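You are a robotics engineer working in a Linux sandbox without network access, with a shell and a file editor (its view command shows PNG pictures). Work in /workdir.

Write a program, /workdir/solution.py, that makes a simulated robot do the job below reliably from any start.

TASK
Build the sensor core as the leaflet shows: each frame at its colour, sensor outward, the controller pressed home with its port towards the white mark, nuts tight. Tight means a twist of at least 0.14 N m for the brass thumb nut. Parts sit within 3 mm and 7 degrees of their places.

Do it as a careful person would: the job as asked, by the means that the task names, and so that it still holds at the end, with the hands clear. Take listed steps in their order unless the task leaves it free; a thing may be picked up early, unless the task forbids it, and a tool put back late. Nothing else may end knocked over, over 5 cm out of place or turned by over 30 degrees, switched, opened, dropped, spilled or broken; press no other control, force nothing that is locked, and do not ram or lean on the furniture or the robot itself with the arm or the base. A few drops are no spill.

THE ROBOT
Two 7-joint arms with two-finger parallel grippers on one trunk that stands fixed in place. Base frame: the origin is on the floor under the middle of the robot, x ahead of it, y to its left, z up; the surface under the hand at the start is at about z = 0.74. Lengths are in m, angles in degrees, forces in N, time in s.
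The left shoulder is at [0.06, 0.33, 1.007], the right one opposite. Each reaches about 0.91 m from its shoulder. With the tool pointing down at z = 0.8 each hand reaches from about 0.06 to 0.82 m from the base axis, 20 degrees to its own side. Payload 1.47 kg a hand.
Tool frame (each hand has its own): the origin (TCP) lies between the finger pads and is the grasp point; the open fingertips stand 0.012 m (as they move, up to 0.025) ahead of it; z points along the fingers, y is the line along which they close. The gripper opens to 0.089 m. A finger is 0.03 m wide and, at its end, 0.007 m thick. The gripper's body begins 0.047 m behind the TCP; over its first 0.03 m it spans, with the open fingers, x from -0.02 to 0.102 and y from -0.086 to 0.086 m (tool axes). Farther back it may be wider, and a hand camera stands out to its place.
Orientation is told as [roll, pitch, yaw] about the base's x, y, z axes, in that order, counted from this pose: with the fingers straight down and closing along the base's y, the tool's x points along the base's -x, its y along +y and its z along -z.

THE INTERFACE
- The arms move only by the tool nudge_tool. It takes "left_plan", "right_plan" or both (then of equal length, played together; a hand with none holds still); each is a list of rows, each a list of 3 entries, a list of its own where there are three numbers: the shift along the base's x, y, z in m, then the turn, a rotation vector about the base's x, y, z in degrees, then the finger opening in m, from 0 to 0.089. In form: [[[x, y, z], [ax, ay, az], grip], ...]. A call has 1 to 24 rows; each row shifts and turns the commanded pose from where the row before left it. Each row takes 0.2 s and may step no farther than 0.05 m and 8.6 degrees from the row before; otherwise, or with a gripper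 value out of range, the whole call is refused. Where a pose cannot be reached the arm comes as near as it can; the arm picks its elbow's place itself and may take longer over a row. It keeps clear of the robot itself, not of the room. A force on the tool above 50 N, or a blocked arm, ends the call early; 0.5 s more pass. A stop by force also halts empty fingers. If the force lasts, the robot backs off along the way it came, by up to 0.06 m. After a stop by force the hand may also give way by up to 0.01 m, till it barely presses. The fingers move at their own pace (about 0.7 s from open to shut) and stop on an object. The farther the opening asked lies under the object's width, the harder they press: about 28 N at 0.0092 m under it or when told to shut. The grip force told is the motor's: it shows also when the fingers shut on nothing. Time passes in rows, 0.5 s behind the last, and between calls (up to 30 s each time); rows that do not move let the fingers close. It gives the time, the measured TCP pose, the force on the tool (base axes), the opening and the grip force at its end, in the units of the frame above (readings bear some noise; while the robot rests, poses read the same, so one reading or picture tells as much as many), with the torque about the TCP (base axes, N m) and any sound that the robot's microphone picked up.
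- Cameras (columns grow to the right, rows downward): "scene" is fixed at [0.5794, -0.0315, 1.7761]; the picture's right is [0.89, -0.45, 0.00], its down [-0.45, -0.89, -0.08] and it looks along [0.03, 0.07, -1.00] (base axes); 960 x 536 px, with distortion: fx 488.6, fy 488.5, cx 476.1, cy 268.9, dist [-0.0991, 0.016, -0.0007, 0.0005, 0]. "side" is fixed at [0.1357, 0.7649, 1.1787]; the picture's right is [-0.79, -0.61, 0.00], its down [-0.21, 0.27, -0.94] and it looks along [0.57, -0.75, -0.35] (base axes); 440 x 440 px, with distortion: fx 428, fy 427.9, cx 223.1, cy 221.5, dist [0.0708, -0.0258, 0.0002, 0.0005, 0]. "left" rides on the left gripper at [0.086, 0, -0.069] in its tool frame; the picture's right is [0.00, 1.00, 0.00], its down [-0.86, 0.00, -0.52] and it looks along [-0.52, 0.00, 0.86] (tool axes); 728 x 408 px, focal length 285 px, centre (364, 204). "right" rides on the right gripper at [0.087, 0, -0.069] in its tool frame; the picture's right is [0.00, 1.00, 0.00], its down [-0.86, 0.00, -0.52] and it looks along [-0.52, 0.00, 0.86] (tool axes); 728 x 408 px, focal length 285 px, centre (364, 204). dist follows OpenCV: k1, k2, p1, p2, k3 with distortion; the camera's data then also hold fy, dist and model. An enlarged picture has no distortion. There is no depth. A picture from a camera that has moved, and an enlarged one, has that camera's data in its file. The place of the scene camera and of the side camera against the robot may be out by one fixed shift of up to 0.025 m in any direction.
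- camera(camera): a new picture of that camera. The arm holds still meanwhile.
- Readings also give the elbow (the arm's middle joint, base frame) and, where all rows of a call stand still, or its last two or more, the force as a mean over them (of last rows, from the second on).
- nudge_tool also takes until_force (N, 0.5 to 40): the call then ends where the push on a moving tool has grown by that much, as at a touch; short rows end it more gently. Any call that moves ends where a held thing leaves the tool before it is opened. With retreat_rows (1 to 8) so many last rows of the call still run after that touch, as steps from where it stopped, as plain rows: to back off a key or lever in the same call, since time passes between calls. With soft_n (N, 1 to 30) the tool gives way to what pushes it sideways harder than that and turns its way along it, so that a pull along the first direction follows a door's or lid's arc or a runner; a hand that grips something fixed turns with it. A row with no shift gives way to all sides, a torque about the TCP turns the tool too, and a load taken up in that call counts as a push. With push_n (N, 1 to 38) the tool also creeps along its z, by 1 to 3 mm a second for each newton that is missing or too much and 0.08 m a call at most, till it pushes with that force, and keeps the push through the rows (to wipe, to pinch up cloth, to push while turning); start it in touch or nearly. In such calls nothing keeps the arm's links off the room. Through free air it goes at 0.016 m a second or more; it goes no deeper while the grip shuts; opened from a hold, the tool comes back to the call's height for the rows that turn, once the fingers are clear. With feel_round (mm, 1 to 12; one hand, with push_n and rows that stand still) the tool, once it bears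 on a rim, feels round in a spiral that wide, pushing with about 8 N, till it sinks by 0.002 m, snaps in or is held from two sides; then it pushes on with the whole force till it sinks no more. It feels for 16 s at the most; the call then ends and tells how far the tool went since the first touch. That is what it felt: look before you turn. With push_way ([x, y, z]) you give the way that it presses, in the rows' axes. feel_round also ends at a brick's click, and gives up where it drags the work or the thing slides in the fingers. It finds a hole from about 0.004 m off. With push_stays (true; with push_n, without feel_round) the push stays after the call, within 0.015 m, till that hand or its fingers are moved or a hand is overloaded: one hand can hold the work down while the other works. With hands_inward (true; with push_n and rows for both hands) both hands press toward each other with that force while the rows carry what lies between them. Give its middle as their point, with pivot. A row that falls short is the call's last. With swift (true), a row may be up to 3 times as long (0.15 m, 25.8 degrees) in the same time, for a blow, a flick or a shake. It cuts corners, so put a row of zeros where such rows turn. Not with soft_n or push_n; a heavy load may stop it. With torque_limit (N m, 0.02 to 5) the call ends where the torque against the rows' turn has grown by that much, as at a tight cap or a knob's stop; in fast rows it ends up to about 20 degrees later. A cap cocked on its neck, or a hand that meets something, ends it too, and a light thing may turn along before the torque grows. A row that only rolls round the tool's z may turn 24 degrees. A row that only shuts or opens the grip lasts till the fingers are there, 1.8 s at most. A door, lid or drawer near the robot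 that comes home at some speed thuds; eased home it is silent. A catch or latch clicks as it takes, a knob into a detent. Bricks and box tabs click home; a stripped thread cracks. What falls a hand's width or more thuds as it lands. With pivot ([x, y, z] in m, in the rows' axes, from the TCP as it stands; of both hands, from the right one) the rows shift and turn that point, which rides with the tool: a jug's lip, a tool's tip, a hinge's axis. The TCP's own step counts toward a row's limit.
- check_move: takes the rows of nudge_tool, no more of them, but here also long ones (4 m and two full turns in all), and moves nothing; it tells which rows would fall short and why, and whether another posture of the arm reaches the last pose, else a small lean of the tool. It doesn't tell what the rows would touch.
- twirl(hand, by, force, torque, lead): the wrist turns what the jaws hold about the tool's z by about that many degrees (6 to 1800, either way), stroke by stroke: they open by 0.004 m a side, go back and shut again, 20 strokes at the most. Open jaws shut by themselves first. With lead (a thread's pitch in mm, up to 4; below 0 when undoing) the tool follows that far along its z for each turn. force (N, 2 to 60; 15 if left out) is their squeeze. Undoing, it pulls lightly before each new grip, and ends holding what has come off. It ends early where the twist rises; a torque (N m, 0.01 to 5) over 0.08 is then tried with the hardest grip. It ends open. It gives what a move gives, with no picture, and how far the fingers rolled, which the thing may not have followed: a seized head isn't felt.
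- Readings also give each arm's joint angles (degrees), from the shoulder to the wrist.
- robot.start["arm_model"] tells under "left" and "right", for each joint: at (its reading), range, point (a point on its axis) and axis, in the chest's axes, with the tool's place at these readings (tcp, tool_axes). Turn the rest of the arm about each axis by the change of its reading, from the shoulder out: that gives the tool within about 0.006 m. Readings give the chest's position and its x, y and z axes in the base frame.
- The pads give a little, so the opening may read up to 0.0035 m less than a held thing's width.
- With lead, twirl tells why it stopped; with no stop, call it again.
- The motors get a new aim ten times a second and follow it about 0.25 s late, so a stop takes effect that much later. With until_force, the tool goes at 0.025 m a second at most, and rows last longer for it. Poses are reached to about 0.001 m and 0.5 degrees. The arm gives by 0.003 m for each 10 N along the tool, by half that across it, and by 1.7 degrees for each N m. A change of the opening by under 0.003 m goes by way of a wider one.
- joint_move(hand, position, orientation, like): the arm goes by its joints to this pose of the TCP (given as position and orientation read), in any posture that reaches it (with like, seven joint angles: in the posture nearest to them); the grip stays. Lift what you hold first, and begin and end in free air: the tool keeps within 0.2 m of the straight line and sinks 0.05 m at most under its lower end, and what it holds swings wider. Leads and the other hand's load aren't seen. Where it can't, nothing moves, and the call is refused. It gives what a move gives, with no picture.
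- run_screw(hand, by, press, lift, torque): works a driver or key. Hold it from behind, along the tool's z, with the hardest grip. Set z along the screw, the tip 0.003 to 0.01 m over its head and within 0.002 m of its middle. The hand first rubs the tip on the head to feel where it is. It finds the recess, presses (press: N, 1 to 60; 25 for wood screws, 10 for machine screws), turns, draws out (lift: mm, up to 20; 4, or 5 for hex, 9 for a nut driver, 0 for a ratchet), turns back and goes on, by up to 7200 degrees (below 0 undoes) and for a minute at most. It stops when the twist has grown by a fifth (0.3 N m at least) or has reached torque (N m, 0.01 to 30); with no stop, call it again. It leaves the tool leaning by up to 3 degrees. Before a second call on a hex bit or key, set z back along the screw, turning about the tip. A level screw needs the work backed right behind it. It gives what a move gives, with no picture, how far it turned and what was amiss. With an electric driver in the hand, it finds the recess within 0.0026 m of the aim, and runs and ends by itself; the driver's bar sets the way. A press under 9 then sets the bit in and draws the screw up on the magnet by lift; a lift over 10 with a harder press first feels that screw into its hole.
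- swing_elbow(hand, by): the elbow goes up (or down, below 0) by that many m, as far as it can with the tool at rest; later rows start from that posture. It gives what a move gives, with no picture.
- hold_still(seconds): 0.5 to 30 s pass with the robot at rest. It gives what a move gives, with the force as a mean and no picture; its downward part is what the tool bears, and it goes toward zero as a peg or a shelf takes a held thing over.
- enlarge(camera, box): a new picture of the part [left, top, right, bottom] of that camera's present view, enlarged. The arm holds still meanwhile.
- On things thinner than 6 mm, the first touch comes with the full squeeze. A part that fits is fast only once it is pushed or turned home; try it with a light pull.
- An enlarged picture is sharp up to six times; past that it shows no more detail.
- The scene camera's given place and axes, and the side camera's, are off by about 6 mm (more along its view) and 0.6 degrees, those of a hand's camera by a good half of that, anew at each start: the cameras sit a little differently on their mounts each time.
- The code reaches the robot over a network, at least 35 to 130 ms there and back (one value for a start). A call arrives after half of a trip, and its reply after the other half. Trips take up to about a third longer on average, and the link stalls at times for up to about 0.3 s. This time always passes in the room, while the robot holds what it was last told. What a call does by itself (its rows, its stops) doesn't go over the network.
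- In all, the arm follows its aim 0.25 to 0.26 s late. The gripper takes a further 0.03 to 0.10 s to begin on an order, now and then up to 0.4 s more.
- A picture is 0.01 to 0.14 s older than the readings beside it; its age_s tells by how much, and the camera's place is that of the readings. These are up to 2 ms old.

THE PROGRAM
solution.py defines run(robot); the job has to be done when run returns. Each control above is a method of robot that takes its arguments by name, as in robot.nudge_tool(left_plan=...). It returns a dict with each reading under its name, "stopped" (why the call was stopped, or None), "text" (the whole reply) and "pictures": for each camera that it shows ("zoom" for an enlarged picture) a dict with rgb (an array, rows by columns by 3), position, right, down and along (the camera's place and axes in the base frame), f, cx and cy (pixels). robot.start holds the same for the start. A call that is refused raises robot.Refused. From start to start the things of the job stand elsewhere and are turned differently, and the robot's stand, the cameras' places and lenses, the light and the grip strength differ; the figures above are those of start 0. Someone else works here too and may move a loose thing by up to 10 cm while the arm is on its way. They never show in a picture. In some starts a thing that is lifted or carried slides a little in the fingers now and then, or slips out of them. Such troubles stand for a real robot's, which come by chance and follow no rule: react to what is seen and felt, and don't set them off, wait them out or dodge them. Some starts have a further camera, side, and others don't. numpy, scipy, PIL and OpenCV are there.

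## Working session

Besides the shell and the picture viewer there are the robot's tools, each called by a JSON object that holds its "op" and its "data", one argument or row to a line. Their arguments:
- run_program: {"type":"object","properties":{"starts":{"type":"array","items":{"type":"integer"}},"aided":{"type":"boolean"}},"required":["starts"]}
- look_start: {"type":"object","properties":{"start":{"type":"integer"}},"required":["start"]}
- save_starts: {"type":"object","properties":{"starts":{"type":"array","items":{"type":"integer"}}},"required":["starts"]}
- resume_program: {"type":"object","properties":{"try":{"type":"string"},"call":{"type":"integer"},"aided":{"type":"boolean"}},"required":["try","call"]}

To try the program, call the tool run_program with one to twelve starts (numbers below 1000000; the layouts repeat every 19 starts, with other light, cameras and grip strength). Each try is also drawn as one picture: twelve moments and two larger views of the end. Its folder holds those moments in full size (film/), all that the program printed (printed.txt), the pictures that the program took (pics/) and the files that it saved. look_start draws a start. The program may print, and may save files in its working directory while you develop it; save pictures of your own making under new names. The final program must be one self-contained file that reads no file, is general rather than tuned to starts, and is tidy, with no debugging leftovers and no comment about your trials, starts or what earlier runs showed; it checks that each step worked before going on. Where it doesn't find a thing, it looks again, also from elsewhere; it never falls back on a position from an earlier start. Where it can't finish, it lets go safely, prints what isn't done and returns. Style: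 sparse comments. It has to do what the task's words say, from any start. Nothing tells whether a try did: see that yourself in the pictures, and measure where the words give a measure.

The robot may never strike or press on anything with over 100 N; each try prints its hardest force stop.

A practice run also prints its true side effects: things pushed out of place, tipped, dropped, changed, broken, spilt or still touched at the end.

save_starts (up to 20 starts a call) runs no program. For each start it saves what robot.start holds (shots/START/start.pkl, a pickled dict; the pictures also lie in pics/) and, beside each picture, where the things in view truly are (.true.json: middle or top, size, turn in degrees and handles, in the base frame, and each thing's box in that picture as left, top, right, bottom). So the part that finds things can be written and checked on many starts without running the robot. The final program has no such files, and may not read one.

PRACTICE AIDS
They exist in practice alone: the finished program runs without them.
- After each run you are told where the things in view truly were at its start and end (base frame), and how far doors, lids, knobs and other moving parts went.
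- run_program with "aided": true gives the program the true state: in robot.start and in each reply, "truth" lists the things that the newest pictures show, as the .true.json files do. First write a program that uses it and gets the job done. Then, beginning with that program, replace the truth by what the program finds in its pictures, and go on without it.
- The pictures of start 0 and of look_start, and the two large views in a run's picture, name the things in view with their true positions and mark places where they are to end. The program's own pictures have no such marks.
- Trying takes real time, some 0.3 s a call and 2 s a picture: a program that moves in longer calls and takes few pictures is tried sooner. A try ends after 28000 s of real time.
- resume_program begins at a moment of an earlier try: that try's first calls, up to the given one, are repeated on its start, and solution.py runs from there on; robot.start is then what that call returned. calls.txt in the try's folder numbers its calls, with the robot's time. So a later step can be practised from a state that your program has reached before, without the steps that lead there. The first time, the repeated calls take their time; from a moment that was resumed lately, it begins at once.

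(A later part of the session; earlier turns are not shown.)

```bash
cd /workdir; pkill top; pkill -f 'seq 60'; tail -12 v/ps.txt; sed -n 40,56p v/top.txt | cut -c1-120; ls runs/018_start4 | grep -v '^k'; for s in 0 1 2 4 6 7 8 9 12 14 15 16; do grep ==== runs/018_start$s/log.txt | tail -1; done; grep ==== runs/018_start6/log.txt
```

```text
 1.1     0    01:28:33 [kdamond.0]
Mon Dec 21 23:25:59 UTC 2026
%CPU   RSS     ELAPSED COMMAND
 1.1     0    01:30:33 [kdamond.0]
 0.5 14128    05:21:08 /process_api --firecracker-init --addr 0.0.0.0:2024 --max-ws-buffer-size 32768 --block-local-connections --log-vsock-port 5002 
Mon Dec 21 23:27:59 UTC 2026
%CPU   RSS     ELAPSED COMMAND
 1.1     0    01:32:33 [kdamond.0]
 0.5 13520    05:23:08 /process_api --firecracker-init --addr 0.0.0.0:2024 --max-ws-buffer-size 32768 --block-local-connections --log-vsock-port 5002 
MiB Mem :   3987.3 total,   1943.1 free,   1721.1 used,    551.8 buff/cache     
MiB Swap:      0.0 total,      0.0 free,      0.0 used.   2266.2 avail Mem 

  PID USER      PR  NI    VIRT    RES    SHR S  %CPU  %MEM     TIME+ COMMAND
 4315 agent     20   0  540440 159988  52048 S   4.6   3.9   0:30.01 python3.13
--
top - 22:25:59 up  4:21,  0 users,  load average: 1.20, 1.49, 1.46
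Tasks: 119 total, 2 running, 117 sleep, 0 d-sleep, 0 stopped, 0 zombie
%Cpu(s): 26.7 us,  3.4 sy,  0.0 ni, 69.2 id,  0.0 wa,  0.0 hi,  0.5 si,  0.2 st 
MiB Mem :   3987.3 total,   1938.0 free,   1741.7 used,    538.0 buff/cache     
MiB Swap:      0.0 total,      0.0 free,      0.0 used.   2245.6 avail Mem 

  PID USER      PR  NI    VIRT    RES    SHR S  %CPU  %MEM     TIME+ COMMAND
 4351 agent     20   0  536264 156032  52188 S   4.9   3.8   0:35.26 python3.13
--
top - 22:27:59 up  4:23,  0 users,  load average: 0.87, 1.30, 1.39
Tasks: 119 total, 1 running, 118 sleep, 0 d-sleep, 0 stopped, 0 zombie
calls.txt
film
film.png
log.txt
pics
poses.txt
printed.txt
solution.py
2214 #1272 [real 3319 cpu 115] ==== step nut
1987 #1045 [real 3120 cpu 162] ==== step nut
2175 #980 [real 3328 cpu 105] ==== step nut
1669 #851 [real 2629 cpu 82] ==== step nut
1905 #928 [real 2968 cpu 89] ==== step nut
1953 #915 [real 3244 cpu 93] ==== step nut
2234 #1257 [real 3354 cpu 126] ==== step nut
1401 #899 [real 2142 cpu 76] ==== step nut
1275 #758 [real 1923 cpu 86] ==== step nut
1672 #862 [real 2599 cpu 83] ==== step nut
2035 #938 [real 3313 cpu 98] ==== step nut
1068 #708 [real 1451 cpu 130] ==== step yellow frame
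126 #76 [real 172 cpu 20] ==== step battery
194 #122 [real 254 cpu 22] ==== step motor
264 #168 [real 336 cpu 25] ==== step deck
339 #218 [real 419 cpu 28] ==== step controller
480 #316 [real 592 cpu 35] ==== step post
552 #368 [real 684 cpu 38] ==== step post
627 #423 [real 786 cpu 42] ==== step post
697 #473 [real 876 cpu 45] ==== step post
771 #526 [real 970 cpu 48] ==== step blue frame
839 #574 [real 1054 cpu 52] ==== step green frame
925 #630 [real 1176 cpu 62] ==== step red frame
1006 #688 [real 1292 cpu 67] ==== step yellow frame
1076 #736 [real 1400 cpu 71] ==== step top frame
1145 #780 [real 1494 cpu 76] ==== step nut
1420 #830 [real 2139 cpu 80] ==== step nut
1681 #877 [real 2581 cpu 84] ==== step nut
1905 #928 [real 2968 cpu 89] ==== step nut
```

```bash
cd /workdir && for s in 0 1 2 4 6 7 8 9 12 14 15; do echo "== $s"; grep -E "twirl|TROUBLE the nut" runs/018_start$s/log.txt | sed -e 's/the twist at the wrist rose to the torque asked for/TORQ/' | cut -c1-170; done
```

```text
== 0
1548 #1109 twirl (470.6,28.8,868.7|-129.1 t179.0) -9.75 900 None
1606 #1110 twirl (469.9,28.8,866.2|-129.2 t178.9) -9.61 900 None
1657 #1111 twirl (469.4,28.4,866.1|9.0 t179.0) 212 384 TORQ
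1754 #1164 TROUBLE the nut slipped out of the fingers
1878 #1212 twirl (563.1,39.3,867.5|-129.3 t179.5) 346 900 None
1936 #1213 twirl (562.6,38.8,864.5|-129.7 t178.8) 346 900 None
1980 #1214 twirl (562.6,38.5,863.6|8.6 t178.6) 208 389 TORQ
2112 #1262 twirl (552.8,132.3,868.8|-38.7 t179.1) 163 900 None
2170 #1263 twirl (552.3,132.7,867.1|-39.6 t178.3) 162 900 None
2207 #1264 twirl (552.0,133.1,867.0|-71.3 t178.4) 131 380 TORQ
2340 #1319 twirl (458.5,123.7,867.9|-38.9 t178.9) 168 900 None
2398 #1320 twirl (458.9,123.4,865.4|-39.5 t178.6) 168 900 None
2458 #1321 twirl (459.7,122.9,863.8|-59.3 t178.9) 148 559 None
2474 #1322 twirl (459.8,122.9,863.9|-52.4 t178.7) 155 53 TORQ
== 1
1369 #923 twirl (596.1,-47.1,868.2|-140.5 t179.7) 348 900 None
1426 #924 twirl (596.1,-46.2,866.7|-141.1 t179.1) 349 900 None
1478 #925 twirl (596.7,-46.8,866.2|-32.7 t178.6) 241 380 TORQ
1588 #967 twirl (521.6,8.8,869.1|-136.3 t179.6) -7.42 900 None
1653 #968 twirl (521.1,8.9,867.9|43.8 t179.4) 173 900 None
1696 #969 twirl (521.7,9.2,866.9|-62.8 t178.8) 279 481 TORQ
1816 #1011 twirl (466.1,-66.5,868.9|38.4 t179.0) 175 900 None
1873 #1012 twirl (465.4,-66.7,866.6|38.5 t178.8) 174 900 None
1910 #1013 twirl (465.1,-67.4,865.2|-16.1 t178.7) 229 395 it turns too hard, or the strokes slip, at about 0.21 N m
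1913 #1016 TROUBLE the nut is not tight
1977 #1037 twirl (464.4,-67.6,864.0|21.2 t179.8) 192 293 TORQ
2125 #1103 twirl (540.5,-123.1,868.3|-141.0 t179.5) 344 900 None
2183 #1104 twirl (539.8,-123.2,867.1|-141.3 t179.6) 345 900 None
2234 #1105 twirl (539.7,-123.2,866.6|59.2 t179.5) 144 388 TORQ
== 2
1163 #783 twirl (583.3,45.7,869.2|-127.8 t179.5) 343 900 None
1221 #784 twirl (583.0,45.1,868.0|-128.2 t179.3) 344 900 None
1263 #785 twirl (583.4,44.7,867.7|75.7 t179.3) 140 388 TORQ
1372 #829 twirl (547.7,132.7,868.4|-127.9 t179.6) -8.61 900 None
1428 #830 twirl (548.2,133.0,865.7|-128.1 t179.7) -8.42 900 None
1480 #831 twirl (546.9,134.3,864.2|127.0 t179.6) 96.6 378 TORQ
1592 #875 twirl (460.8,97.2,865.5|-127.7 t179.6) -5.47 900 None
1658 #876 twirl (460.5,97.8,865.5|51.1 t179.5) 176 900 None
1706 #877 twirl (460.4,98.0,865.9|50.7 t179.3) 176 720 None
1744 #878 twirl (460.7,97.6,867.7|50.3 t178.9) 177 540 None
1746 #881 TROUBLE the nut is not tight
1824 #898 twirl (459.7,99.5,867.2|-171.8 t176.0) 38.2 900 None
1890 #899 twirl (457.6,96.9,869.8|177.3 t175.5) 27.6 730 None
1892 #900 twirl (456.8,97.6,872.4|177.3 t175.5) 27.6 0 the jaws are shut, and hold nothing
1896 #903 TROUBLE the nut is not tight
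2069 #971 twirl (456.7,92.1,867.4|-35.7 t179.4) 175 900 None
2127 #972 twirl (457.2,92.0,864.8|-36.1 t178.9) 175 900 None
2170 #973 twirl (456.5,92.3,864.3|47.2 t178.7) 258 383 TORQ
2235 #1016 TROUBLE the nut missed its rod
2252 #1034 TROUBLE the nut missed its rod
2324 #1078 TROUBLE the nut missed its rod
2341 #1097 TROUBLE the nut missed its rod
2415 #1145 TROUBLE the nut missed its rod
2486 #1188 TROUBLE the nut missed its rod
2555 #1209 twirl (495.1,5.8,866.0|-125.7 t179.3) 343 900 None
2612 #1210 twirl (495.6,5.1,866.3|-126.3 t179.1) 344 900 None
2659 #1211 twirl (496.2,6.4,866.6|-126.8 t179.1) 344 720 None
2701 #1212 twirl (495.4,6.5,866.5|-127.2 t178.6) 345 540 None
2704 #1215 TROUBLE the nut is not tight
2763 #1255 TROUBLE the nut missed its rod
== 4
1072 #726 twirl (462.9,3.4,868.0|-123.6 t179.9) 343 900 None
1130 #727 twirl (463.0,3.4,866.7|-123.9 t179.6) 344 900 None
1182 #728 twirl (462.6,2.0,865.9|113.7 t179.6) 106 378 TORQ
1327 #794 twirl (547.1,44.5,869.0|-138.5 t179.4) -3.95 900 None
1394 #795 twirl (546.8,44.1,866.7|41.2 t178.7) 176 900 None
1439 #796 twirl (547.3,45.4,865.9|88.3 t178.4) 129 419 TORQ
1554 #841 twirl (506.0,129.0,866.6|-124.7 t179.4) -9.48 900 None
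1612 #842 twirl (505.6,129.3,864.5|-125.1 t179.4) -9.03 900 None
1662 #843 twirl (505.9,128.8,863.3|54.7 t178.8) 171 388 TORQ
1823 #911 twirl (421.1,87.2,867.8|-123.9 t179.3) -6.98 900 None
1881 #912 twirl (421.2,87.1,866.5|-124.2 t178.4) -6.69 900 None
1926 #913 twirl (420.8,86.6,865.8|-4.9 t178.7) 234 409 TORQ
== 6
1256 #820 twirl (517.2,40.1,867.5|-127.3 t179.2) 346 900 None
1312 #821 twirl (517.1,40.2,864.6|-127.7 t179.2) 347 900 None
1388 #822 twirl (516.6,40.3,863.6|-41.5 t179.1) 261 616 None
1414 #823 twirl (516.5,40.5,863.4|34.0 t179.2) 185 104 TORQ
1538 #868 twirl (529.0,-52.8,869.1|37.3 t179.2) 173 900 None
1596 #869 twirl (528.2,-53.3,866.8|36.8 t178.3) 174 900 None
1675 #870 twirl (526.9,-53.1,865.9|49.2 t178.7) 161 636 TORQ
1791 #919 twirl (620.0,-42.7,868.4|-143.3 t179.4) -9.54 900 None
1849 #920 twirl (620.5,-42.1,866.9|-144.2 t179.3) -8.61 900 None
1899 #921 twirl (620.2,-42.3,866.0|44.0 t179.7) 163 388 TORQ
2015 #963 twirl (609.7,52.2,870.1|-127.9 t179.7) 343 900 None
2072 #964 twirl (609.1,51.8,868.4|-128.2 t179.3) 343 900 None
2117 #965 twirl (609.2,52.3,868.1|30.6 t179.1) 184 440 TORQ
== 7
1166 #777 twirl (618.3,-47.4,868.3|-136.5 t179.4) 343 900 None
1224 #778 twirl (618.3,-47.2,866.5|-137.0 t178.7) 344 900 None
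1268 #779 twirl (618.1,-47.6,867.0|-8.1 t178.6) 215 399 it turns too hard, or the strokes slip, at about 0.21 N m
1272 #782 TROUBLE the nut is not tight
1372 #800 twirl (619.7,-47.6,863.2|3.0 t179.7) 204 900 None
1385 #801 twirl (619.2,-47.5,863.2|-24.8 t179.6) 232 28 TORQ
1506 #854 twirl (622.1,46.8,868.5|-136.5 t179.2) -9.67 900 None
1563 #855 twirl (622.3,48.0,866.6|-137.1 t179.2) -8.99 900 None
1633 #856 twirl (622.3,47.9,865.8|-33.2 t179.3) 247 575 TORQ
1751 #904 twirl (529.0,51.8,867.0|-137.0 t179.1) -3.85 900 None
1816 #905 twirl (529.0,52.1,864.0|42.5 t179.0) 177 900 None
1878 #906 twirl (528.9,52.1,862.5|-44.3 t179.2) 263 626 None
1946 #907 twirl (528.2,51.9,860.0|158.4 t179.6) 60.8 503 TORQ
2057 #952 twirl (524.3,-42.4,868.3|-130.5 t179.6) 342 900 None
2114 #953 twirl (523.4,-42.4,866.2|-131.0 t179.0) 343 900 None
2160 #954 twirl (524.1,-43.2,865.1|-27.2 t179.4) 239 395 TORQ
== 8
1655 #1131 twirl (375.5,83.5,871.8|61.0 t179.9) 172 900 None
1713 #1132 twirl (375.4,83.3,870.1|60.4 t178.9) 172 900 None
1751 #1133 twirl (375.8,83.4,868.7|26.2 t178.7) 206 369 TORQ
1796 #1159 TROUBLE the nut slipped out of the fingers
1900 #1196 twirl (441.4,16.2,868.5|-134.5 t179.1) -3.27 900 None
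1967 #1197 twirl (442.4,16.3,866.1|45.3 t179.0) 177 900 None
2002 #1198 twirl (441.9,16.0,864.5|2.9 t178.8) 219 396 TORQ
2127 #1248 twirl (507.9,83.6,868.2|-134.5 t179.3) -2.78 900 None
2183 #1249 twirl (507.9,84.2,865.9|-135.3 t179.1) -1.94 900 None
2228 #1250 twirl (507.4,84.4,864.7|0.3 t179.1) 223 389 TORQ
2359 #1298 twirl (440.3,149.6,868.7|-29.5 t179.7) 176 900 None
2416 #1299 twirl (440.3,149.4,866.4|-29.9 t178.9) 176 900 None
2452 #1300 twirl (440.5,149.1,865.8|-75.4 t178.9) 130 399 TORQ
== 9
1292 #890 twirl (570.3,107.6,868.4|-133.3 t179.2) -6.08 900 None
1358 #891 twirl (571.2,108.3,866.2|46.6 t179.4) 174 900 None
1395 #892 twirl (570.8,108.5,865.1|8.2 t179.1) 212 379 TORQ
1572 #960 twirl (479.7,80.5,868.6|-43.8 t179.6) 167 900 None
1630 #961 twirl (478.8,81.5,866.3|-44.0 t179.4) 167 900 None
1666 #962 twirl (478.1,81.4,865.5|-81.5 t179.1) 129 385 it turns too hard, or the strokes slip, at about 0.21 N m
1669 #965 TROUBLE the nut is not tight
1701 #987 TROUBLE the nut slipped out of the fingers
1748 #999 TROUBLE the nut is no longer where it was
== 12
1146 #749 twirl (536.9,23.6,869.6|-132.3 t179.4) 349 900 None
1204 #750 twirl (536.1,22.6,868.3|-132.9 t179.3) 349 900 None
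1270 #751 twirl (536.0,22.5,867.1|16.4 t179.2) 200 560 TORQ
1421 #817 twirl (558.0,114.7,869.4|-132.8 t179.4) -5.44 900 None
1487 #818 twirl (557.4,114.4,866.8|46.8 t179.5) 175 900 None
1546 #819 twirl (557.4,114.9,866.3|24.3 t179.6) 198 533 it turns too hard, or the strokes slip, at about 0.17 N m
1549 #822 TROUBLE the nut is not tight
1636 #838 twirl (558.2,116.1,864.8|-107.2 t179.8) 96 900 None
1710 #839 twirl (558.0,117.4,865.6|-84.4 t179.0) 119 665 it turns too hard, or the strokes slip, at about 0.19 N m
1712 #842 TROUBLE the nut is not tight
1796 #858 twirl (557.5,115.8,865.4|59.3 t179.9) 263 558 None
1854 #859 twirl (557.5,115.7,865.1|-120.4 t179.7) 82.9 900 None
1912 #860 twirl (558.1,116.6,865.6|-119.8 t179.1) 83.4 720 None
1974 #861 twirl (558.4,117.1,866.1|-120.0 t178.8) 83.1 540 None
1977 #864 TROUBLE the nut is not tight
2002 #881 TROUBLE the nut slipped out of the fingers
2047 #908 TROUBLE the nut cannot be gripped where it lies
2072 #914 TROUBLE the nut cannot be gripped where it lies
2100 #920 TROUBLE the nut cannot be gripped where it lies
2129 #926 TROUBLE the nut cannot be gripped where it lies
== 14
1139 #761 twirl (472.3,197.0,868.5|-113.9 t179.8) 346 900 None
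1197 #762 twirl (471.2,196.3,866.8|-114.4 t179.1) 346 900 None
1238 #763 twirl (470.8,197.5,865.6|34.0 t179.2) 198 364 TORQ
1344 #805 twirl (412.6,123.5,868.8|-108.8 t179.4) 341 900 None
1401 #806 twirl (412.4,124.2,866.4|-108.9 t179.4) 341 900 None
1452 #807 twirl (412.4,123.8,866.6|155.3 t179.7) 76.9 389 TORQ
1571 #852 twirl (484.6,64.8,867.6|-39.1 t179.2) 173 900 None
1622 #853 twirl (485.2,63.5,865.1|140.2 t179.5) -7.72 900 None
1665 #854 twirl (484.5,62.7,863.3|-71.7 t179.1) 140 390 TORQ
1789 #899 twirl (544.9,135.8,868.9|-38.9 t179.4) 163 900 None
1848 #900 twirl (544.7,136.1,865.7|-39.8 t178.8) 162 900 None
1883 #901 twirl (545.3,135.6,865.5|-41.8 t179.1) 160 420 TORQ
== 15
1150 #766 twirl (540.7,55.9,868.1|-132.2 t179.6) -9.04 900 None
1208 #767 twirl (541.1,55.8,865.6|-132.8 t179.7) -8.47 900 None
1254 #768 twirl (540.1,55.9,864.9|-8.5 t179.4) 227 389 it turns too hard, or the strokes slip, at about 0.21 N m
1257 #771 TROUBLE the nut is not tight
1346 #788 twirl (540.6,55.2,864.1|-74.3 t179.4) 135 440 None
1420 #789 twirl (541.5,54.7,863.9|-80.8 t179.6) 129 513 TORQ
1556 #855 twirl (539.1,147.5,868.4|152.3 t179.6) -6.85 900 None
1614 #856 twirl (538.9,148.1,866.7|151.3 t179.1) -7.9 900 None
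1660 #857 twirl (538.7,148.2,866.6|-83.5 t179.0) 117 414 TORQ
1790 #907 twirl (444.5,145.8,868.2|-28.3 t179.4) 177 900 None
1848 #908 twirl (443.8,145.8,866.9|-28.5 t178.7) 177 900 None
1910 #909 twirl (443.6,145.1,866.2|-28.1 t178.7) 178 720 None
1954 #910 twirl (443.3,145.7,866.6|-165.4 t178.7) 40.3 540 None
1958 #913 TROUBLE the nut is not tight
2024 #930 twirl (442.4,145.6,864.9|-39.0 t179.6) 167 370 TORQ
2149 #972 twirl (446.2,51.4,867.7|-42.9 t179.7) 173 900 None
2207 #973 twirl (444.6,52.0,865.7|-43.3 t178.9) 173 900 None
2244 #974 twirl (443.7,52.4,865.8|-88.0 t178.5) 128 385 TORQ
```

```bash
cd /workdir && awk '$1>=1380 && $1<=1846' runs/018_start9/log.txt | grep -v "snap" | cut -c1-200 | head -120
```

```text
1395 #892 twirl (570.8,108.5,865.1|8.2 t179.1) 212 379 the twist at the wrist rose to the torque asked for
1401 #899 core 0.57 (538.5,49.6,740.0|16.7) [0.51 1.1 0.00]
1401 #899 confirm 0.78 (570.3,108.2,835.2|16.5 t0.1)
1401 #899   off [0.21 0.06 0.54] 0.123 -0.164
1401 #899 [real 2142 cpu 76] ==== step nut
1419 #906 located <nut (682.4,-11.2,740.5|6.6 t0.2) s0.86> from [<nut (682.2,-11.3,740.0|5.8) s0.86> <nut (682.2,-11.3,740.0|0.8) s0.86> <nut (679.4,-16.1,745.9|164.1 t48.0) s0.77>] was <nut (682.5,-1
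1419 #906   off [202.4 -92.3 -94.2] 0 -0.0925
1419 #906 grasp right 116 5 w22 (680.7,-11.8,769.5|21.6 t175.0)
1428 #910 before pick 0.801 [0.09 0.03 0.00]
1437 #914 at grasp [0.00 -0.00 -0.00] [0.06 0.13 0.11] [-0.70 0.50 0.50]
1438 #915 gripped 21.5 [-0.10 0.90 0.00]
1440 #916 lifted 21.5 [0.10 -0.30 0.30]
1454 #920 stop right stopped in row 12 (right hand): the force on the tool changed by as much as was asked; the commanded pose now lies on the row's line, as far along as the tool got [-1.00 -0.10 0.5
1454 #920 laid [0.00 -0.00 -0.00] [0.18 0.10 0.11] [-1.00 -0.10 0.50]
1464 #929 located <nut (393.4,-136.0,740.9|0.7 t0.6) s0.91> from [<nut (393.6,-136.1,740.0|-0.0) s0.90> <nut (393.6,-136.1,740.0|-2.4) s0.89> <nut (390.7,-134.8,748.0|0.9) s0.76>] was <nut (393.7,-136
1464 #929   off [-86.7 -217.1 -93.8] 1.31e-05 -0.0147
1464 #929 grasp left 5 0 w22 (393.3,-136.0,769.9|75.7 t180.0)
1476 #934 before pick 0.801 [-0.06 0.16 0.00]
1484 #936 at grasp [0.00 0.00 -0.00] [0.24 0.14 -0.02] [-0.30 -0.70 -0.40]
1485 #937 gripped 21.7 [0.30 -0.20 0.80]
1487 #938 lifted 21.7 [0.50 0.50 -0.70]
1502 #947 core 0.67 (538.8,49.8,740.0|16.6) [0.33 0.13 -0.00]
1502 #947 in hand 0.67 [-1.3 -0.27 1.2] [0.09 2.4 0.06]
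1506 #949   feel -2.6 [-0.03 -0.03] [0.14 0.15 -0.26] [0.00 0.00 0.00]
1506 #950   feel -1.2 [-0.23 0.07] [0.14 0.15 -0.26] [-0.60 1.2 0.00]
1507 #951   feel -0 [0.77 -0.43] [0.14 0.15 -0.26] [-0.20 0.10 -0.70]
1508 #952   feel 1.1 [-0.23 -0.03] [0.14 0.15 -0.26] [-1.00 0.70 -0.20]
1509 #953   feel 1.9 [0.67 -0.33] [0.14 0.15 -0.26] [-1.00 0.70 1.6]
1510 #954   feel 3.3 [0.07 0.27] [0.14 0.15 -0.26] [-0.90 0.30 0.10]
1510 #954   nut 3.3 [0.07 0.27] [0.14 0.15 -0.26] [-0.90 0.30 0.10]
1510 #955   nut 4.6 [-0.33 0.17] [0.14 0.15 -0.26] [-1.6 1.7 0.90]
1511 #956   nut 5.5 [-0.56 0.91] [0.07 0.07 -0.26] [-1.00 2.7 0.70]
1512 #957   nut 5.5 [-0.56 0.81] [0.07 0.07 -0.26] [-1.5 2.5 1.00]
1513 #958   nut 5.5 [-0.47 0.81] [0.07 0.07 -0.36] [-2.8 4.8 3.0]
1514 #959   nut 5.5 [-0.50 0.85] [0.00 0.00 0.04] [-2.8 4.0 5.9]
1572 #960 twirl (479.7,80.5,868.6|-43.8 t179.6) 167 900 None
1630 #961 twirl (478.8,81.5,866.3|-44.0 t179.4) 167 900 None
1666 #962 twirl (478.1,81.4,865.5|-81.5 t179.1) 129 385 it turns too hard, or the strokes slip, at about 0.21 N m
1669 #965 TROUBLE the nut is not tight
1683 #972 located <nut (478.3,80.9,835.4|22.4 t1.4) s0.85> from [<nut (478.2,80.9,834.7|20.9) s0.90> <nut (512.2,101.7,748.0|0.2) s0.70>] was <nut (480.4,81.4,834.7|16.6) s0.91>
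1683 #972   off [-2.2 -0.56 0.72] 0.000146 -0.229
1683 #972 grasp left 14 0 w22 (478.1,80.8,864.4|-82.6 t180.0)
1688 #976 before pick 0.776 [0.30 0.23 0.00]
1696 #983 at grasp [0.00 -0.00 -0.00] [0.20 0.03 -0.04] [-0.20 -1.00 0.10]
1697 #984 gripped 21.8 [0.00 0.30 -0.10]
1699 #985 lifted 22 [-1.00 1.4 -8.0]
1700 #987 SOUND stopped (left hand): the held thing left the tool; the commanded pose is now the measured one [stopped text time chest position chest axes stopped (left hand) pictures]
1701 #987 posture [30.6 6.8 0.02 118.2 0.02 54.9 -12.9] [28.5 6.1 2.2 118.5 -0.30 54.7 -33.8]
1701 #987 short [-0.02 -0.09 -25.6] [0.17 0.62 21.1] [28.5 6.1 2.2 118.5 -0.30 54.7 -33.8] 167 0.432 stopped (left hand): the held thing left the tool; the commanded pose is now the measured one
1701 #987 TROUBLE the nut slipped out of the fingers
1712 #995 located <nut (480.1,93.7,748.9|-0.6 t2.1) s0.71> from [<nut (480.2,94.2,748.0|-0.6) s0.77> <nut (483.7,101.1,745.9|-26.1 t48.0) s0.76> <nut (482.2,95.7,740.0|-0.5) s0.76>] was <nut (480.7,81
1712 #995   off [-0.44 12.4 -85.8] 0.000444 -0.202
1712 #995 grasp left 161 30 w22 (476.6,106.9,775.8|104.4 t170.0)
1748 #999 before pick 0.121 [-0.12 0.36 -0.00]
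1748 #999 TROUBLE the nut is no longer where it was
1760 #1005 located <nut (500.8,104.3,740.4|-0.1 t2.5) s0.42> from [<nut (503.1,108.5,745.9|-30.6 t48.0) s0.72> <nut (497.2,102.4,748.9|-5.2) s0.71> <nut (497.4,102.5,748.0|0.2) s0.71>] was <nut (479.9
1772 #1012 located <nut (589.8,-128.9,747.9|-2.0 t1.8) s0.90> from [<nut (593.0,-130.4,740.0|-3.7) s0.88> <nut (593.0,-130.4,740.0|0.3) s0.88> <nut (589.7,-128.5,748.0|-1.1) s0.86>] was <nut (587.3,-1
1772 #1012   off [109.4 -210.1 -86.8] 0.000308 0.354
1772 #1012 grasp right 23 0 w22 (589.7,-128.7,776.9|42.9 t180.0)
1778 #1016 before pick 0.781 [-0.29 -0.02 0.00]
1787 #1020 at grasp [0.00 0.00 -0.00] [0.15 0.14 -0.06] [-0.20 -0.20 -0.10]
1788 #1021 gripped 21.6 [0.40 0.30 0.40]
1790 #1022 lifted 21.6 [-0.10 0.10 -0.30]
1803 #1031 core 0.18 (526.7,46.8,740.0|22.8) [-12.2 -3.0 0.00]
1803 #1031 TROUBLE the base is no longer where it was
1807 #1032 lifted 21.6 [0.50 -1.1 -0.20]
1816 #1036 core found <base (520.4,57.9,740.0|19.3) s0.78> [0.533]
1819 #1038 refused it found no way there; nothing moved
1821 #1040 short [52.4 147.7 -58.8] [-0.46 0.21 -33.2] [8.5 -5.4 28.3 125.4 3.3 59.0 -47.5] 177 0.518 None
1821 #1040 TROUBLE the right hand did not get there
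1823 #1041 lifted 21.6 [0.00 -2.5 -1.6]
1825 #1042 posture [38.4 -2.9 0.00 129.9 0.03 53.0 -90.0] [23.5 -5.4 13.7 124.6 2.3 60.3 -60.2]
1825 #1042 short [-6.8 -0.72 -173.9] [-0.75 -0.31 32.2] [23.5 -5.4 13.7 124.6 2.3 60.3 -60.2] 90 0.359 stopped (left hand): the arm was blocked (arm near the other arm); the commanded pose is now the 
1825 #1043 refused it found no way there; nothing moved
1827 #1045 short [47.0 135.8 -65.5] [-2.1 1.8 -42.9] [23.4 -4.4 14.2 124.3 3.0 57.8 -56.2] 177 0.518 None
1827 #1045 TROUBLE the right hand did not get there
1829 #1046 lifted 21.6 [0.40 -6.9 -7.5]
1829 #1047 refused it found no way there; nothing moved
1831 #1049 short [39.1 119.6 -79.8] [-4.0 2.8 -36.8] [23.2 -3.3 14.7 121.1 4.3 58.3 -50.3] 177 0.518 None
1831 #1049 TROUBLE the right hand did not get there
1832 #1050 lifted 21.6 [-3.7 -18.0 -14.2]
1835 #1051 posture [40.4 -0.54 0.00 127.2 0.03 53.3 -90.0] [23.0 -2.2 14.6 118.6 3.9 61.9 -58.3]
1835 #1051 short [-21.9 -3.7 -191.6] [-3.1 -1.5 36.3] [23.0 -2.2 14.6 118.6 3.9 61.9 -58.3] 90 0.372 stopped (left hand): the arm was blocked (hand on the other arm); the commanded pose is now the mea
1835 #1052 refused it found no way there; nothing moved
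1837 #1054 short [30.8 107.2 -76.6] [-5.4 2.5 -37.9] [23.1 -0.50 15.1 118.6 5.1 58.0 -51.6] 177 0.518 None
1837 #1054 TROUBLE the right hand did not get there
1838 #1055 lifted 21.6 [0.80 -12.0 -8.3]
1840 #1056 lifted 21.6 [2.1 -12.1 -18.3]
1840 #1057 refused it found no way there; nothing moved
1844 #1059 short [-22.5 0.59 -186.6] [-3.7 -2.6 24.0] [23.4 0.40 15.3 116.4 4.8 62.0 -71.9] 90 0.385 None
```

View /workdir/runs/018_start9/film.png

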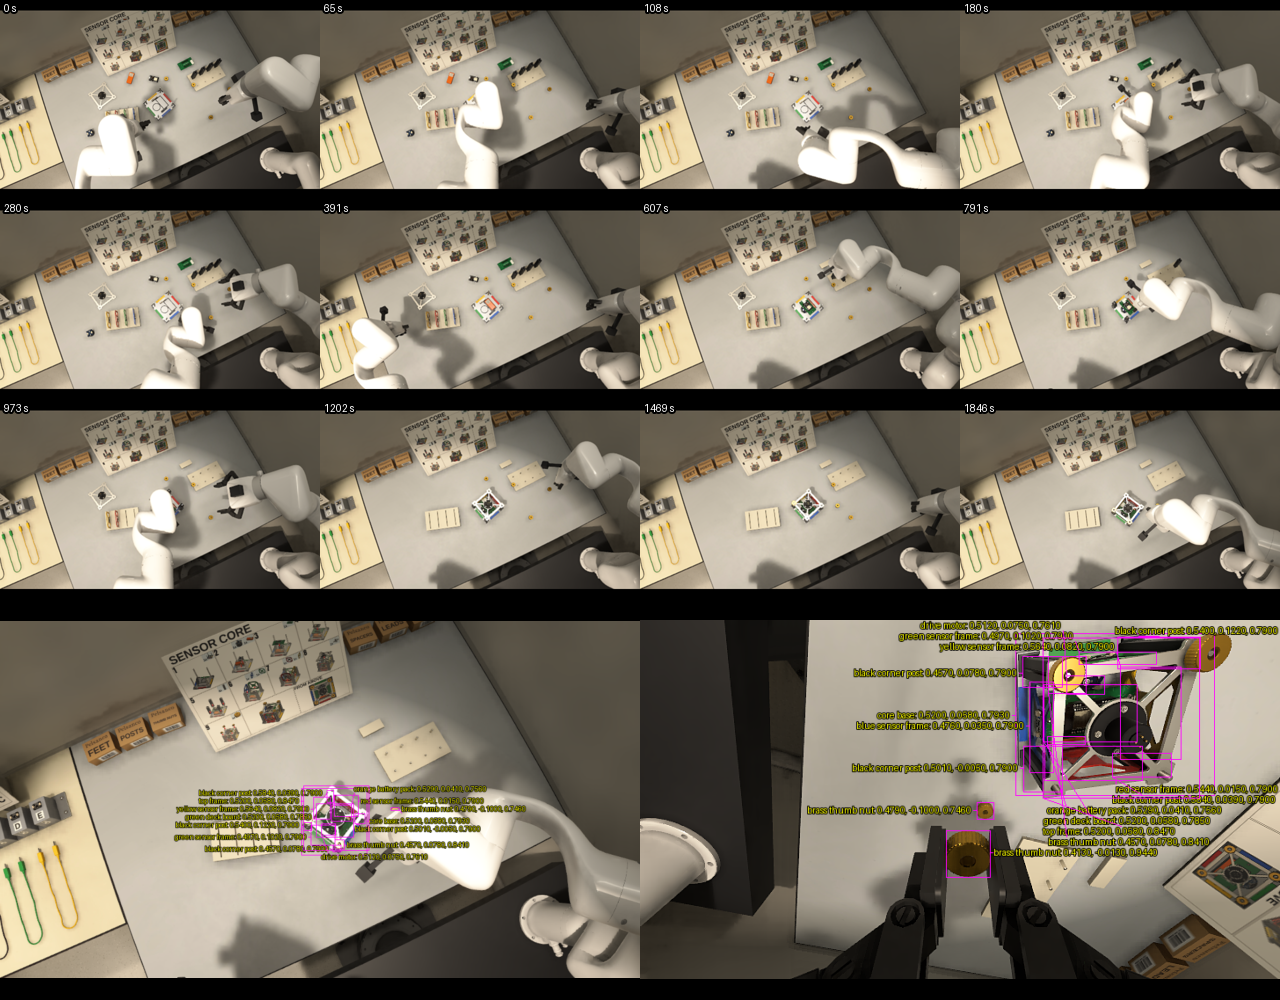

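```bash
cd /workdir && awk '$1>=1255 && $1<=2345' runs/018_start2/log.txt | grep -v -E "snap|at grasp|gripped|lifted|before pick| off " | cut -c1-150 | awk '!/feel/ || (++n%3==0)' | head -130
```

```text
1263 #785 twirl (583.4,44.7,867.7|75.7 t179.3) 140 388 the twist at the wrist rose to the torque asked for
1270 #793 core 0.59 (521.9,71.0,740.0|-67.9) [0.80 -0.47 0.00]
1270 #793 confirm 0.7 (583.1,45.5,834.9|-67.8 t1.3)
1270 #793 [real 1937 cpu 78] ==== step nut
1284 #800 located <nut (519.3,-328.1,740.3|2.4 t1.4) s0.89> from [<nut (519.3,-328.3,740.0|2.4) s0.87> <nut (519.2,-328.3,740.0|-1.2) s0.86> <nut (520
1284 #800 grasp right 8 0 w22 (519.1,-328.1,769.3|77.4 t180.0)
1287 #802 posture [40.2 2.6 -40.4 124.9 2.1 53.1 -78.8] [31.5 2.2 -31.6 125.2 1.5 52.9 -78.3]
1312 #818 core 0.57 (521.9,71.1,740.0|-67.8) [0.02 0.12 -0.00]
1312 #818 in hand 0.66 [0.25 -0.08 -0.19] [0.01 -0.23 -0.01]
1317 #822   feel 0.3 [-0.26 -0.45] [-0.22 0.04 0.03] [-0.40 -0.60 0.40]
1319 #824   nut 3.1 [0.08 0.12] [-0.16 0.12 0.03] [-0.20 0.90 0.90]
1320 #825   nut 4.6 [0.08 0.12] [-0.16 0.12 0.03] [-0.10 -0.20 -1.1]
1320 #826   nut 4.6 [0.08 0.12] [-0.16 0.12 0.03] [-0.80 -1.8 2.1]
1321 #827   nut 4.6 [0.08 0.12] [-0.16 0.12 0.03] [-0.30 -2.0 3.0]
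1322 #828   nut 4.6 [0.08 0.12] [-0.16 0.12 0.03] [-1.6 -1.1 4.3]
1372 #829 twirl (547.7,132.7,868.4|-127.9 t179.6) -8.61 900 None
1428 #830 twirl (548.2,133.0,865.7|-128.1 t179.7) -8.42 900 None
1480 #831 twirl (546.9,134.3,864.2|127.0 t179.6) 96.6 378 the twist at the wrist rose to the torque asked for
1487 #839 core 0.57 (522.1,72.1,740.0|-67.4) [0.21 0.94 -0.00]
1487 #839 confirm 0.75 (547.5,133.3,834.8|-67.7 t0.1)
1487 #839 [real 2285 cpu 81] ==== step nut
1501 #846 located <nut (512.3,-175.0,737.7|0.5 t3.6) s0.86> from [<nut (512.4,-175.8,752.2|0.7 t180.0) s0.77> <nut (511.4,-175.2,740.0|0.9) s0.76> <nu
1501 #846 grasp right 23 0 w22 (512.2,-175.4,766.7|0.6 t180.0)
1532 #863 core 0.58 (522.0,72.3,740.0|-67.4) [-0.15 0.28 -0.00]
1532 #863 in hand 0.48 [-0.75 -0.08 0.42] [0.04 4.2 0.00]
1535 #865   feel -2.7 [-0.36 -0.14] [0.09 -0.20 0.10] [0.00 0.00 0.00]
1537 #868   feel 1 [0.14 0.16] [0.09 -0.20 0.10] [0.70 1.5 -0.20]
1538 #869   nut 2.1 [0.84 -0.24] [0.09 -0.20 0.10] [-0.60 0.20 0.10]
1539 #870   nut 3 [-0.36 -0.84] [0.09 -0.20 0.10] [-1.00 0.20 0.10]
1540 #871   nut 3.9 [-0.06 0.46] [0.09 -0.20 0.10] [-0.20 0.60 -0.30]
1540 #872   nut 4.2 [0.08 0.23] [0.16 -0.12 0.10] [0.50 -0.40 2.6]
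1541 #873   nut 4.4 [0.08 0.13] [0.16 -0.12 0.10] [-0.60 -0.90 3.6]
1542 #874   nut 4.7 [0.18 -0.07] [0.16 -0.12 0.10] [-2.2 -2.0 4.7]
1592 #875 twirl (460.8,97.2,865.5|-127.7 t179.6) -5.47 900 None
1658 #876 twirl (460.5,97.8,865.5|51.1 t179.5) 176 900 None
1706 #877 twirl (460.4,98.0,865.9|50.7 t179.3) 176 720 None
1744 #878 twirl (460.7,97.6,867.7|50.3 t178.9) 177 540 None
1746 #881 TROUBLE the nut is not tight
1761 #888 located <nut (460.2,97.2,832.3|-66.7 t4.2) s0.74> from [<nut (458.8,97.2,834.7|-67.5) s0.75>] was <nut (460.5,97.7,834.7|-67.4) s0.86>
1761 #888 grasp left 20 0 w22 (459.9,99.3,861.2|8.2 t175.8)
1824 #898 twirl (459.7,99.5,867.2|-171.8 t176.0) 38.2 900 None
1890 #899 twirl (457.6,96.9,869.8|177.3 t175.5) 27.6 730 None
1892 #900 twirl (456.8,97.6,872.4|177.3 t175.5) 27.6 0 the jaws are shut, and hold nothing
1896 #903 TROUBLE the nut is not tight
1903 #909 located <nut (457.2,92.3,832.6|-66.2 t3.1) s0.72> from [<nut (456.5,92.4,834.7|-67.3) s0.75>] was <nut (460.5,97.7,834.7|-67.4) s0.74>
1903 #909 grasp left 24 0 w22 (457.2,92.6,861.6|113.8 t180.0)
1936 #928 core 0.64 (519.3,68.8,740.0|-65.5) [-2.7 -3.5 -0.00]
1936 #928 in hand 0.53 [-5.3 0.03 4.8] [-0.02 -4.3 -0.01]
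1954 #933 laid [-0.00 -0.00 0.01] [0.13 -0.03 -0.20] [-1.4 0.50 2.5]
1965 #938 posture [37.9 0.23 -0.35 118.9 -4.0 58.9 -118.5] [23.4 0.30 14.2 118.8 -4.2 58.9 -118.5]
1970 #943 located <nut (473.2,-61.7,739.8|-1.7 t0.7) s0.88> from [<nut (472.9,-61.5,740.0|-1.4) s0.83> <nut (472.9,-61.5,740.0|-3.4) s0.83> <nut (476.
1970 #943 grasp left 4 0 w22 (473.1,-61.6,768.8|-136.7 t180.0)
2004 #962 core 0.62 (519.5,68.7,740.0|-65.5) [0.18 -0.12 -0.00]
2004 #962 in hand 0.71 [-1.0 -0.06 0.16] [-0.04 1.4 -0.01]
2008 #965   feel -0.7 [-0.69 -0.42] [0.22 -0.04 0.29] [-1.2 0.80 0.80]
2010 #968   feel 1.8 [0.30 0.36] [0.08 -0.06 0.19] [-1.3 2.6 3.0]
2011 #969   nut 2.2 [-0.60 -0.14] [0.08 -0.06 0.19] [-0.50 2.8 3.6]
2012 #970   nut 2.5 [-0.59 0.18] [0.22 -0.04 0.29] [-2.3 1.8 4.3]
2069 #971 twirl (456.7,92.1,867.4|-35.7 t179.4) 175 900 None
2127 #972 twirl (457.2,92.0,864.8|-36.1 t178.9) 175 900 None
2170 #973 twirl (456.5,92.3,864.3|47.2 t178.7) 258 383 the twist at the wrist rose to the torque asked for
2175 #980 core 0.63 (518.2,68.7,740.0|-65.5) [-1.2 -0.05 -0.00]
2175 #980 confirm 0.75 (455.8,92.1,834.6|-65.6 t0.8)
2175 #980 [real 3328 cpu 105] ==== step nut
2192 #987 located <nut (375.8,137.7,737.6|-0.4 t4.6) s0.71> from [<nut (377.8,139.3,732.8|25.9 t0.1) s0.84> <nut (376.3,138.5,752.2|-0.7 t180.0) s0.81
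2192 #987 grasp left 22 18 w22 (376.5,140.0,768.3|164.7 t175.4)
2225 #1005 core 0.58 (518.3,68.8,740.0|-65.5) [0.00 0.14 -0.00]
2225 #1005 in hand 0.54 [-0.15 -0.14 -0.54] [-0.10 4.2 -0.01]
2230 #1009   feel -1 [0.91 -0.50] [-0.14 0.02 0.03] [-0.10 1.8 1.2]
2232 #1012   feel 3 [0.21 -0.50] [-0.14 0.02 0.13] [0.00 1.5 0.70]
2232 #1012   nut 3 [0.21 -0.50] [-0.14 0.02 0.13] [0.00 1.5 0.70]
2233 #1013   nut 4.5 [0.51 -0.20] [-0.14 0.02 0.13] [-1.4 1.2 1.4]
2234 #1014   nut 5.1 [0.39 -0.00] [-0.12 0.16 0.03] [0.50 2.1 0.10]
2235 #1015   nut 6.6 [0.35 0.14] [-0.20 0.09 0.13] [0.20 0.70 1.3]
2235 #1016   nut 7 [0.32 0.15] [-0.05 0.22 0.03] [1.5 0.80 1.4]
2235 #1016 TROUBLE the nut missed its rod
2242 #1024 core 0.59 (518.3,68.8,740.0|-65.4) [0.04 0.04 -0.00]
2242 #1024 in hand 0.53 [-0.42 0.03 0.30] [-0.13 4.2 -0.00]
2247 #1027   feel 0 [-0.73 0.46] [-0.09 -0.20 0.10] [1.1 -0.60 1.4]
2248 #1029   nut 2 [0.17 0.26] [-0.09 -0.20 0.10] [-0.10 -0.80 0.90]
2249 #1030   nut 2.4 [-0.03 -0.74] [-0.09 -0.20 0.10] [0.00 -1.8 0.70]
2250 #1031   nut 3.6 [-0.03 0.46] [-0.09 -0.20 0.10] [0.20 0.10 0.30]
2250 #1032   nut 3.9 [-0.26 0.15] [-0.07 -0.06 0.10] [2.3 0.00 1.3]
2251 #1033   nut 4.2 [0.35 -0.37] [-0.21 -0.05 0.10] [0.90 2.2 3.6]
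2252 #1034   nut 8.3 [0.11 -0.01] [-0.15 -0.12 0.10] [1.6 0.70 -0.70]
2252 #1034 TROUBLE the nut missed its rod
2267 #1039 stop left stopped in row 12 (left hand): the force on the tool changed by as much as was asked; the commanded pose now lies on the row's li
2267 #1039 laid [-0.00 0.00 0.00] [-0.07 0.21 -0.28] [0.70 -0.50 0.40]
2278 #1044 posture [44.0 -5.3 -0.37 125.4 -4.1 58.0 -118.1] [35.2 -5.4 8.2 125.5 -3.2 57.7 -118.9]
2282 #1047 posture [41.1 5.9 -0.25 117.2 -2.8 60.1 -36.4] [33.3 5.9 7.8 117.2 -3.6 60.1 -35.7]
2283 #1049 located <nut (420.4,-39.6,737.8|64.7 t4.2) s0.85> from [<nut (420.9,-40.3,752.2|0.8 t180.0) s0.79> <nut (420.4,-40.3,738.3|64.0 t0.2) s0.79
2283 #1049 grasp right 22 18 w22 (420.1,-41.8,768.6|-10.2 t175.8)
2314 #1068 core 0.61 (518.2,69.1,740.0|-65.3) [-0.10 0.24 -0.00]
2314 #1068 in hand 0.51 [-1.1 -0.01 0.80] [-0.05 3.4 0.01]
2318 #1070   feel -2.2 [-0.12 -0.25] [-0.00 0.00 0.18] [0.00 0.00 0.00]
2320 #1073   feel 2 [0.18 0.15] [-0.00 0.00 0.18] [-1.00 0.80 0.20]
2320 #1073   nut 2 [0.18 0.15] [-0.00 0.00 0.18] [-1.00 0.80 0.20]
2321 #1074   nut 1.8 [-1.0 0.25] [-0.00 0.00 0.18] [-2.1 1.4 0.40]
2322 #1075   nut 4.3 [-0.85 0.31] [0.08 -0.06 0.18] [-0.80 -0.40 0.80]
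2322 #1076   nut 5.3 [-0.65 0.21] [0.08 -0.06 0.18] [-0.80 1.4 0.20]
2323 #1077   nut 6.8 [0.05 -0.29] [0.08 -0.06 0.18] [-1.00 0.20 1.00]
2324 #1078   nut 7.4 [-0.08 -0.03] [0.16 -0.12 0.18] [-2.4 -0.90 2.0]
2324 #1078 TROUBLE the nut missed its rod
2331 #1086 core 0.6 (518.2,68.9,740.0|-65.3) [-0.02 -0.21 -0.00]
2331 #1086 in hand 0.52 [0.01 -0.03 -0.11] [-0.13 5.5 0.01]
2336 #1090   feel 0.6 [0.66 -0.61] [0.07 -0.05 0.20] [-0.40 -0.80 0.30]
2338 #1092   nut 2.7 [-0.21 -0.56] [-0.01 0.00 0.20] [0.30 -0.40 0.30]
2338 #1093   nut 4.1 [-0.44 -0.71] [0.07 -0.05 0.20] [0.50 1.00 -0.50]
2339 #1094   nut 4 [-0.41 -0.66] [-0.01 0.00 0.20] [0.10 -0.40 0.40]
2340 #1095   nut 5.2 [-0.34 0.39] [0.07 -0.05 0.20] [0.70 0.10 0.10]
2341 #1096   nut 6.4 [0.21 0.32] [0.02 -0.13 0.20] [-1.1 -0.30 0.00]
2341 #1097   nut 7.3 [0.19 -0.56] [-0.01 0.00 0.20] [-0.10 0.50 0.50]
2341 #1097 TROUBLE the nut missed its rod
```

```bash
cd /workdir && awk '$1>=1487 && $1<=1535 || $1>=2180 && $1<=2290' runs/018_start2/log.txt | grep snap; grep -h SOUND runs/018_*/log.txt | cut -d' ' -f3-12 | sort | uniq -c
```

```text
1487 #839   snap k085_confirm
1497 #843   snap k086_wide
1501 #846   snap k087_close
1507 #850   snap k088_pick
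1532 #863   snap k089_held
2188 #984   snap k102_wide
2192 #987   snap k103_close
2199 #991   snap k104_pick
2225 #1005   snap k105_held
2242 #1024   snap k106_held
2279 #1046   snap k107_wide
2283 #1049   snap k108_close
2289 #1053   snap k109_pick
     12 SOUND heard: snap [stopped text time chest position chest axes
      2 SOUND heard: thud [stopped text time chest position chest axes
      2 SOUND stopped (left hand): the held thing left the tool;
      3 SOUND stopped (right hand): the held thing left the tool;
      2 SOUND stopped in row 6 (right hand): the held thing
```

```bash
cd /workdir && grep -B3 -A2 "heard" runs/018_start{4,6,0,1}/log.txt | cut -c1-170 | grep -v "snap k" | head -50; python3 - <<'EOF'
import cv2,numpy as np
ims=[cv2.imread(f'runs/018_start2/{n}.jpg') for n in ('k087_close','k089_held','k108_close')]
cv2.imwrite('v/a.png',np.vstack([cv2.resize(i,(1100,308),interpolation=cv2.INTER_AREA) for i in ims]))
EOF
```

```text
runs/018_start4/log.txt-347 #237   plug 1.6 [0.11 0.70] [0.14 0.16 -0.06] [-4.2 4.9 11.8] [0.15 0.04 -0.08]
runs/018_start4/log.txt-348 #238   plug 3.3 [0.03 0.35] [0.23 0.21 -0.06] [-4.6 4.4 12.8] [0.12 0.11 -0.05]
runs/018_start4/log.txt-348 #239   plug 3.8 [0.03 0.35] [0.23 0.21 -0.06] [-3.4 5.0 14.8] [0.12 0.09 -0.10]
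runs/018_start4/log.txt:348 #240 SOUND heard: snap [stopped text time chest position chest axes heard pictures]
runs/018_start4/log.txt-349 #240   plug 6.1 [-0.02 0.38] [0.54 0.48 -0.06] [-1.00 3.0 13.0] [0.06 0.08 -0.07]
runs/018_start4/log.txt-350 #241   plug 6.4 [-0.01 0.50] [0.15 -0.06 0.14] [-2.5 2.5 15.2] [0.06 0.10 -0.07]
--
runs/018_start6/log.txt-444 #281   plug 1.6 [-0.15 -0.05] [0.15 0.13 0.27] [-1.7 -0.50 7.8] [-0.02 0.05 0.00]
runs/018_start6/log.txt-445 #282   plug 2.4 [-0.15 0.35] [0.15 0.13 0.27] [-2.3 -0.80 9.4] [-0.06 0.10 0.02]
runs/018_start6/log.txt-446 #283   plug 2.9 [-0.05 0.35] [0.15 0.13 0.27] [-2.5 -2.6 11.8] [-0.10 0.08 -0.02]
runs/018_start6/log.txt:446 #284 SOUND heard: snap [stopped text time chest position chest axes heard pictures]
runs/018_start6/log.txt-446 #284   plug 5.9 [0.34 0.40] [0.06 0.12 0.17] [-2.1 -1.7 12.0] [-0.02 0.09 0.00]
runs/018_start6/log.txt-447 #285   plug 6.1 [0.29 0.40] [0.07 0.02 0.17] [-4.1 -3.0 13.9] [-0.01 0.14 0.03]
--
runs/018_start0/log.txt-439 #269   plug 2.2 [0.68 -0.25] [0.31 0.39 0.09] [-2.9 3.5 10.9] [0.11 0.04 -0.02]
runs/018_start0/log.txt-440 #270   plug 2.4 [0.77 -0.20] [0.02 0.17 0.09] [-3.7 2.3 11.7] [0.14 0.08 0.01]
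runs/018_start0/log.txt-440 #271   plug 4.2 [0.82 -0.20] [0.21 0.28 0.09] [-1.8 1.7 10.9] [0.02 0.05 -0.03]
runs/018_start0/log.txt:440 #272 SOUND heard: snap [stopped text time chest position chest axes heard pictures]
runs/018_start0/log.txt-441 #272   plug 5.4 [0.78 -0.10] [0.21 0.38 0.09] [-4.3 2.0 13.4] [0.10 0.02 0.03]
runs/018_start0/log.txt-442 #273   plug 5.5 [0.71 -0.05] [-0.08 0.06 0.19] [-5.7 1.9 16.4] [0.09 -0.01 0.07]
--
runs/018_start0/log.txt-639 #416 at grasp [0.00 -0.00 0.00] [-0.10 -0.20 -0.19] [0.60 -0.40 -1.00]
runs/018_start0/log.txt-640 #417 gripped 18.1 [0.20 0.70 -0.20]
runs/018_start0/log.txt-642 #418 lifted 18.1 [-1.3 -0.40 0.50]
runs/018_start0/log.txt:644 #420 SOUND heard: thud [stopped text time chest position chest axes heard stopped (right hand) pictures]
runs/018_start0/log.txt:644 #420 SOUND stopped (right hand): the held thing left the tool; the commanded pose is now the measured one [stopped text time chest position ch
runs/018_start0/log.txt-646 #420 short [-0.17 -0.52 -6.4] [0.20 0.01 0.19] [42.6 47.1 0.70 50.5 -0.80 82.7 -49.5] 130 0.627 stopped (right hand): the held thing left the 
runs/018_start0/log.txt-646 #420 TROUBLE the post slipped out of the fingers
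--
runs/018_start1/log.txt-455 #330   press [-0.27 -0.56 2.3] [-3.4 2.3 6.3]
runs/018_start1/log.txt-456 #331   press [-0.30 -0.61 2.1] [-3.3 2.7 10.5]
runs/018_start1/log.txt-457 #332   press [-0.47 -1.2 1.0] [-5.2 3.2 11.7]
runs/018_start1/log.txt:457 #333 SOUND heard: snap [stopped text time chest position chest axes heard pictures]
runs/018_start1/log.txt-458 #333   press [-0.13 -0.56 -0.86] [-3.5 2.3 13.9]
runs/018_start1/log.txt-459 #334   press [-0.13 -0.66 -1.2] [-6.3 5.3 20.0]
--
runs/018_start1/log.txt-682 #502 at grasp [-0.00 -0.00 -0.00] [0.11 0.09 -0.16] [-0.80 -0.80 -0.40]
runs/018_start1/log.txt-683 #503 gripped 17.9 [0.40 0.60 0.00]
runs/018_start1/log.txt-684 #504 lifted 17.9 [-0.40 -0.10 -0.10]
runs/018_start1/log.txt:686 #506 SOUND heard: thud [stopped text time chest position chest axes heard stopped (right hand) pictures]
runs/018_start1/log.txt:686 #506 SOUND stopped (right hand): the held thing left the tool; the commanded pose is now the measured one [stopped text time chest position ch
runs/018_start1/log.txt-688 #506 short [-0.26 -0.58 -5.4] [-0.16 0.12 -0.25] [21.6 11.0 1.7 105.8 -0.40 63.1 -31.5] 148 0.486 stopped (right hand): the held thing left th
runs/018_start1/log.txt-688 #506 TROUBLE the post slipped out of the fingers
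```

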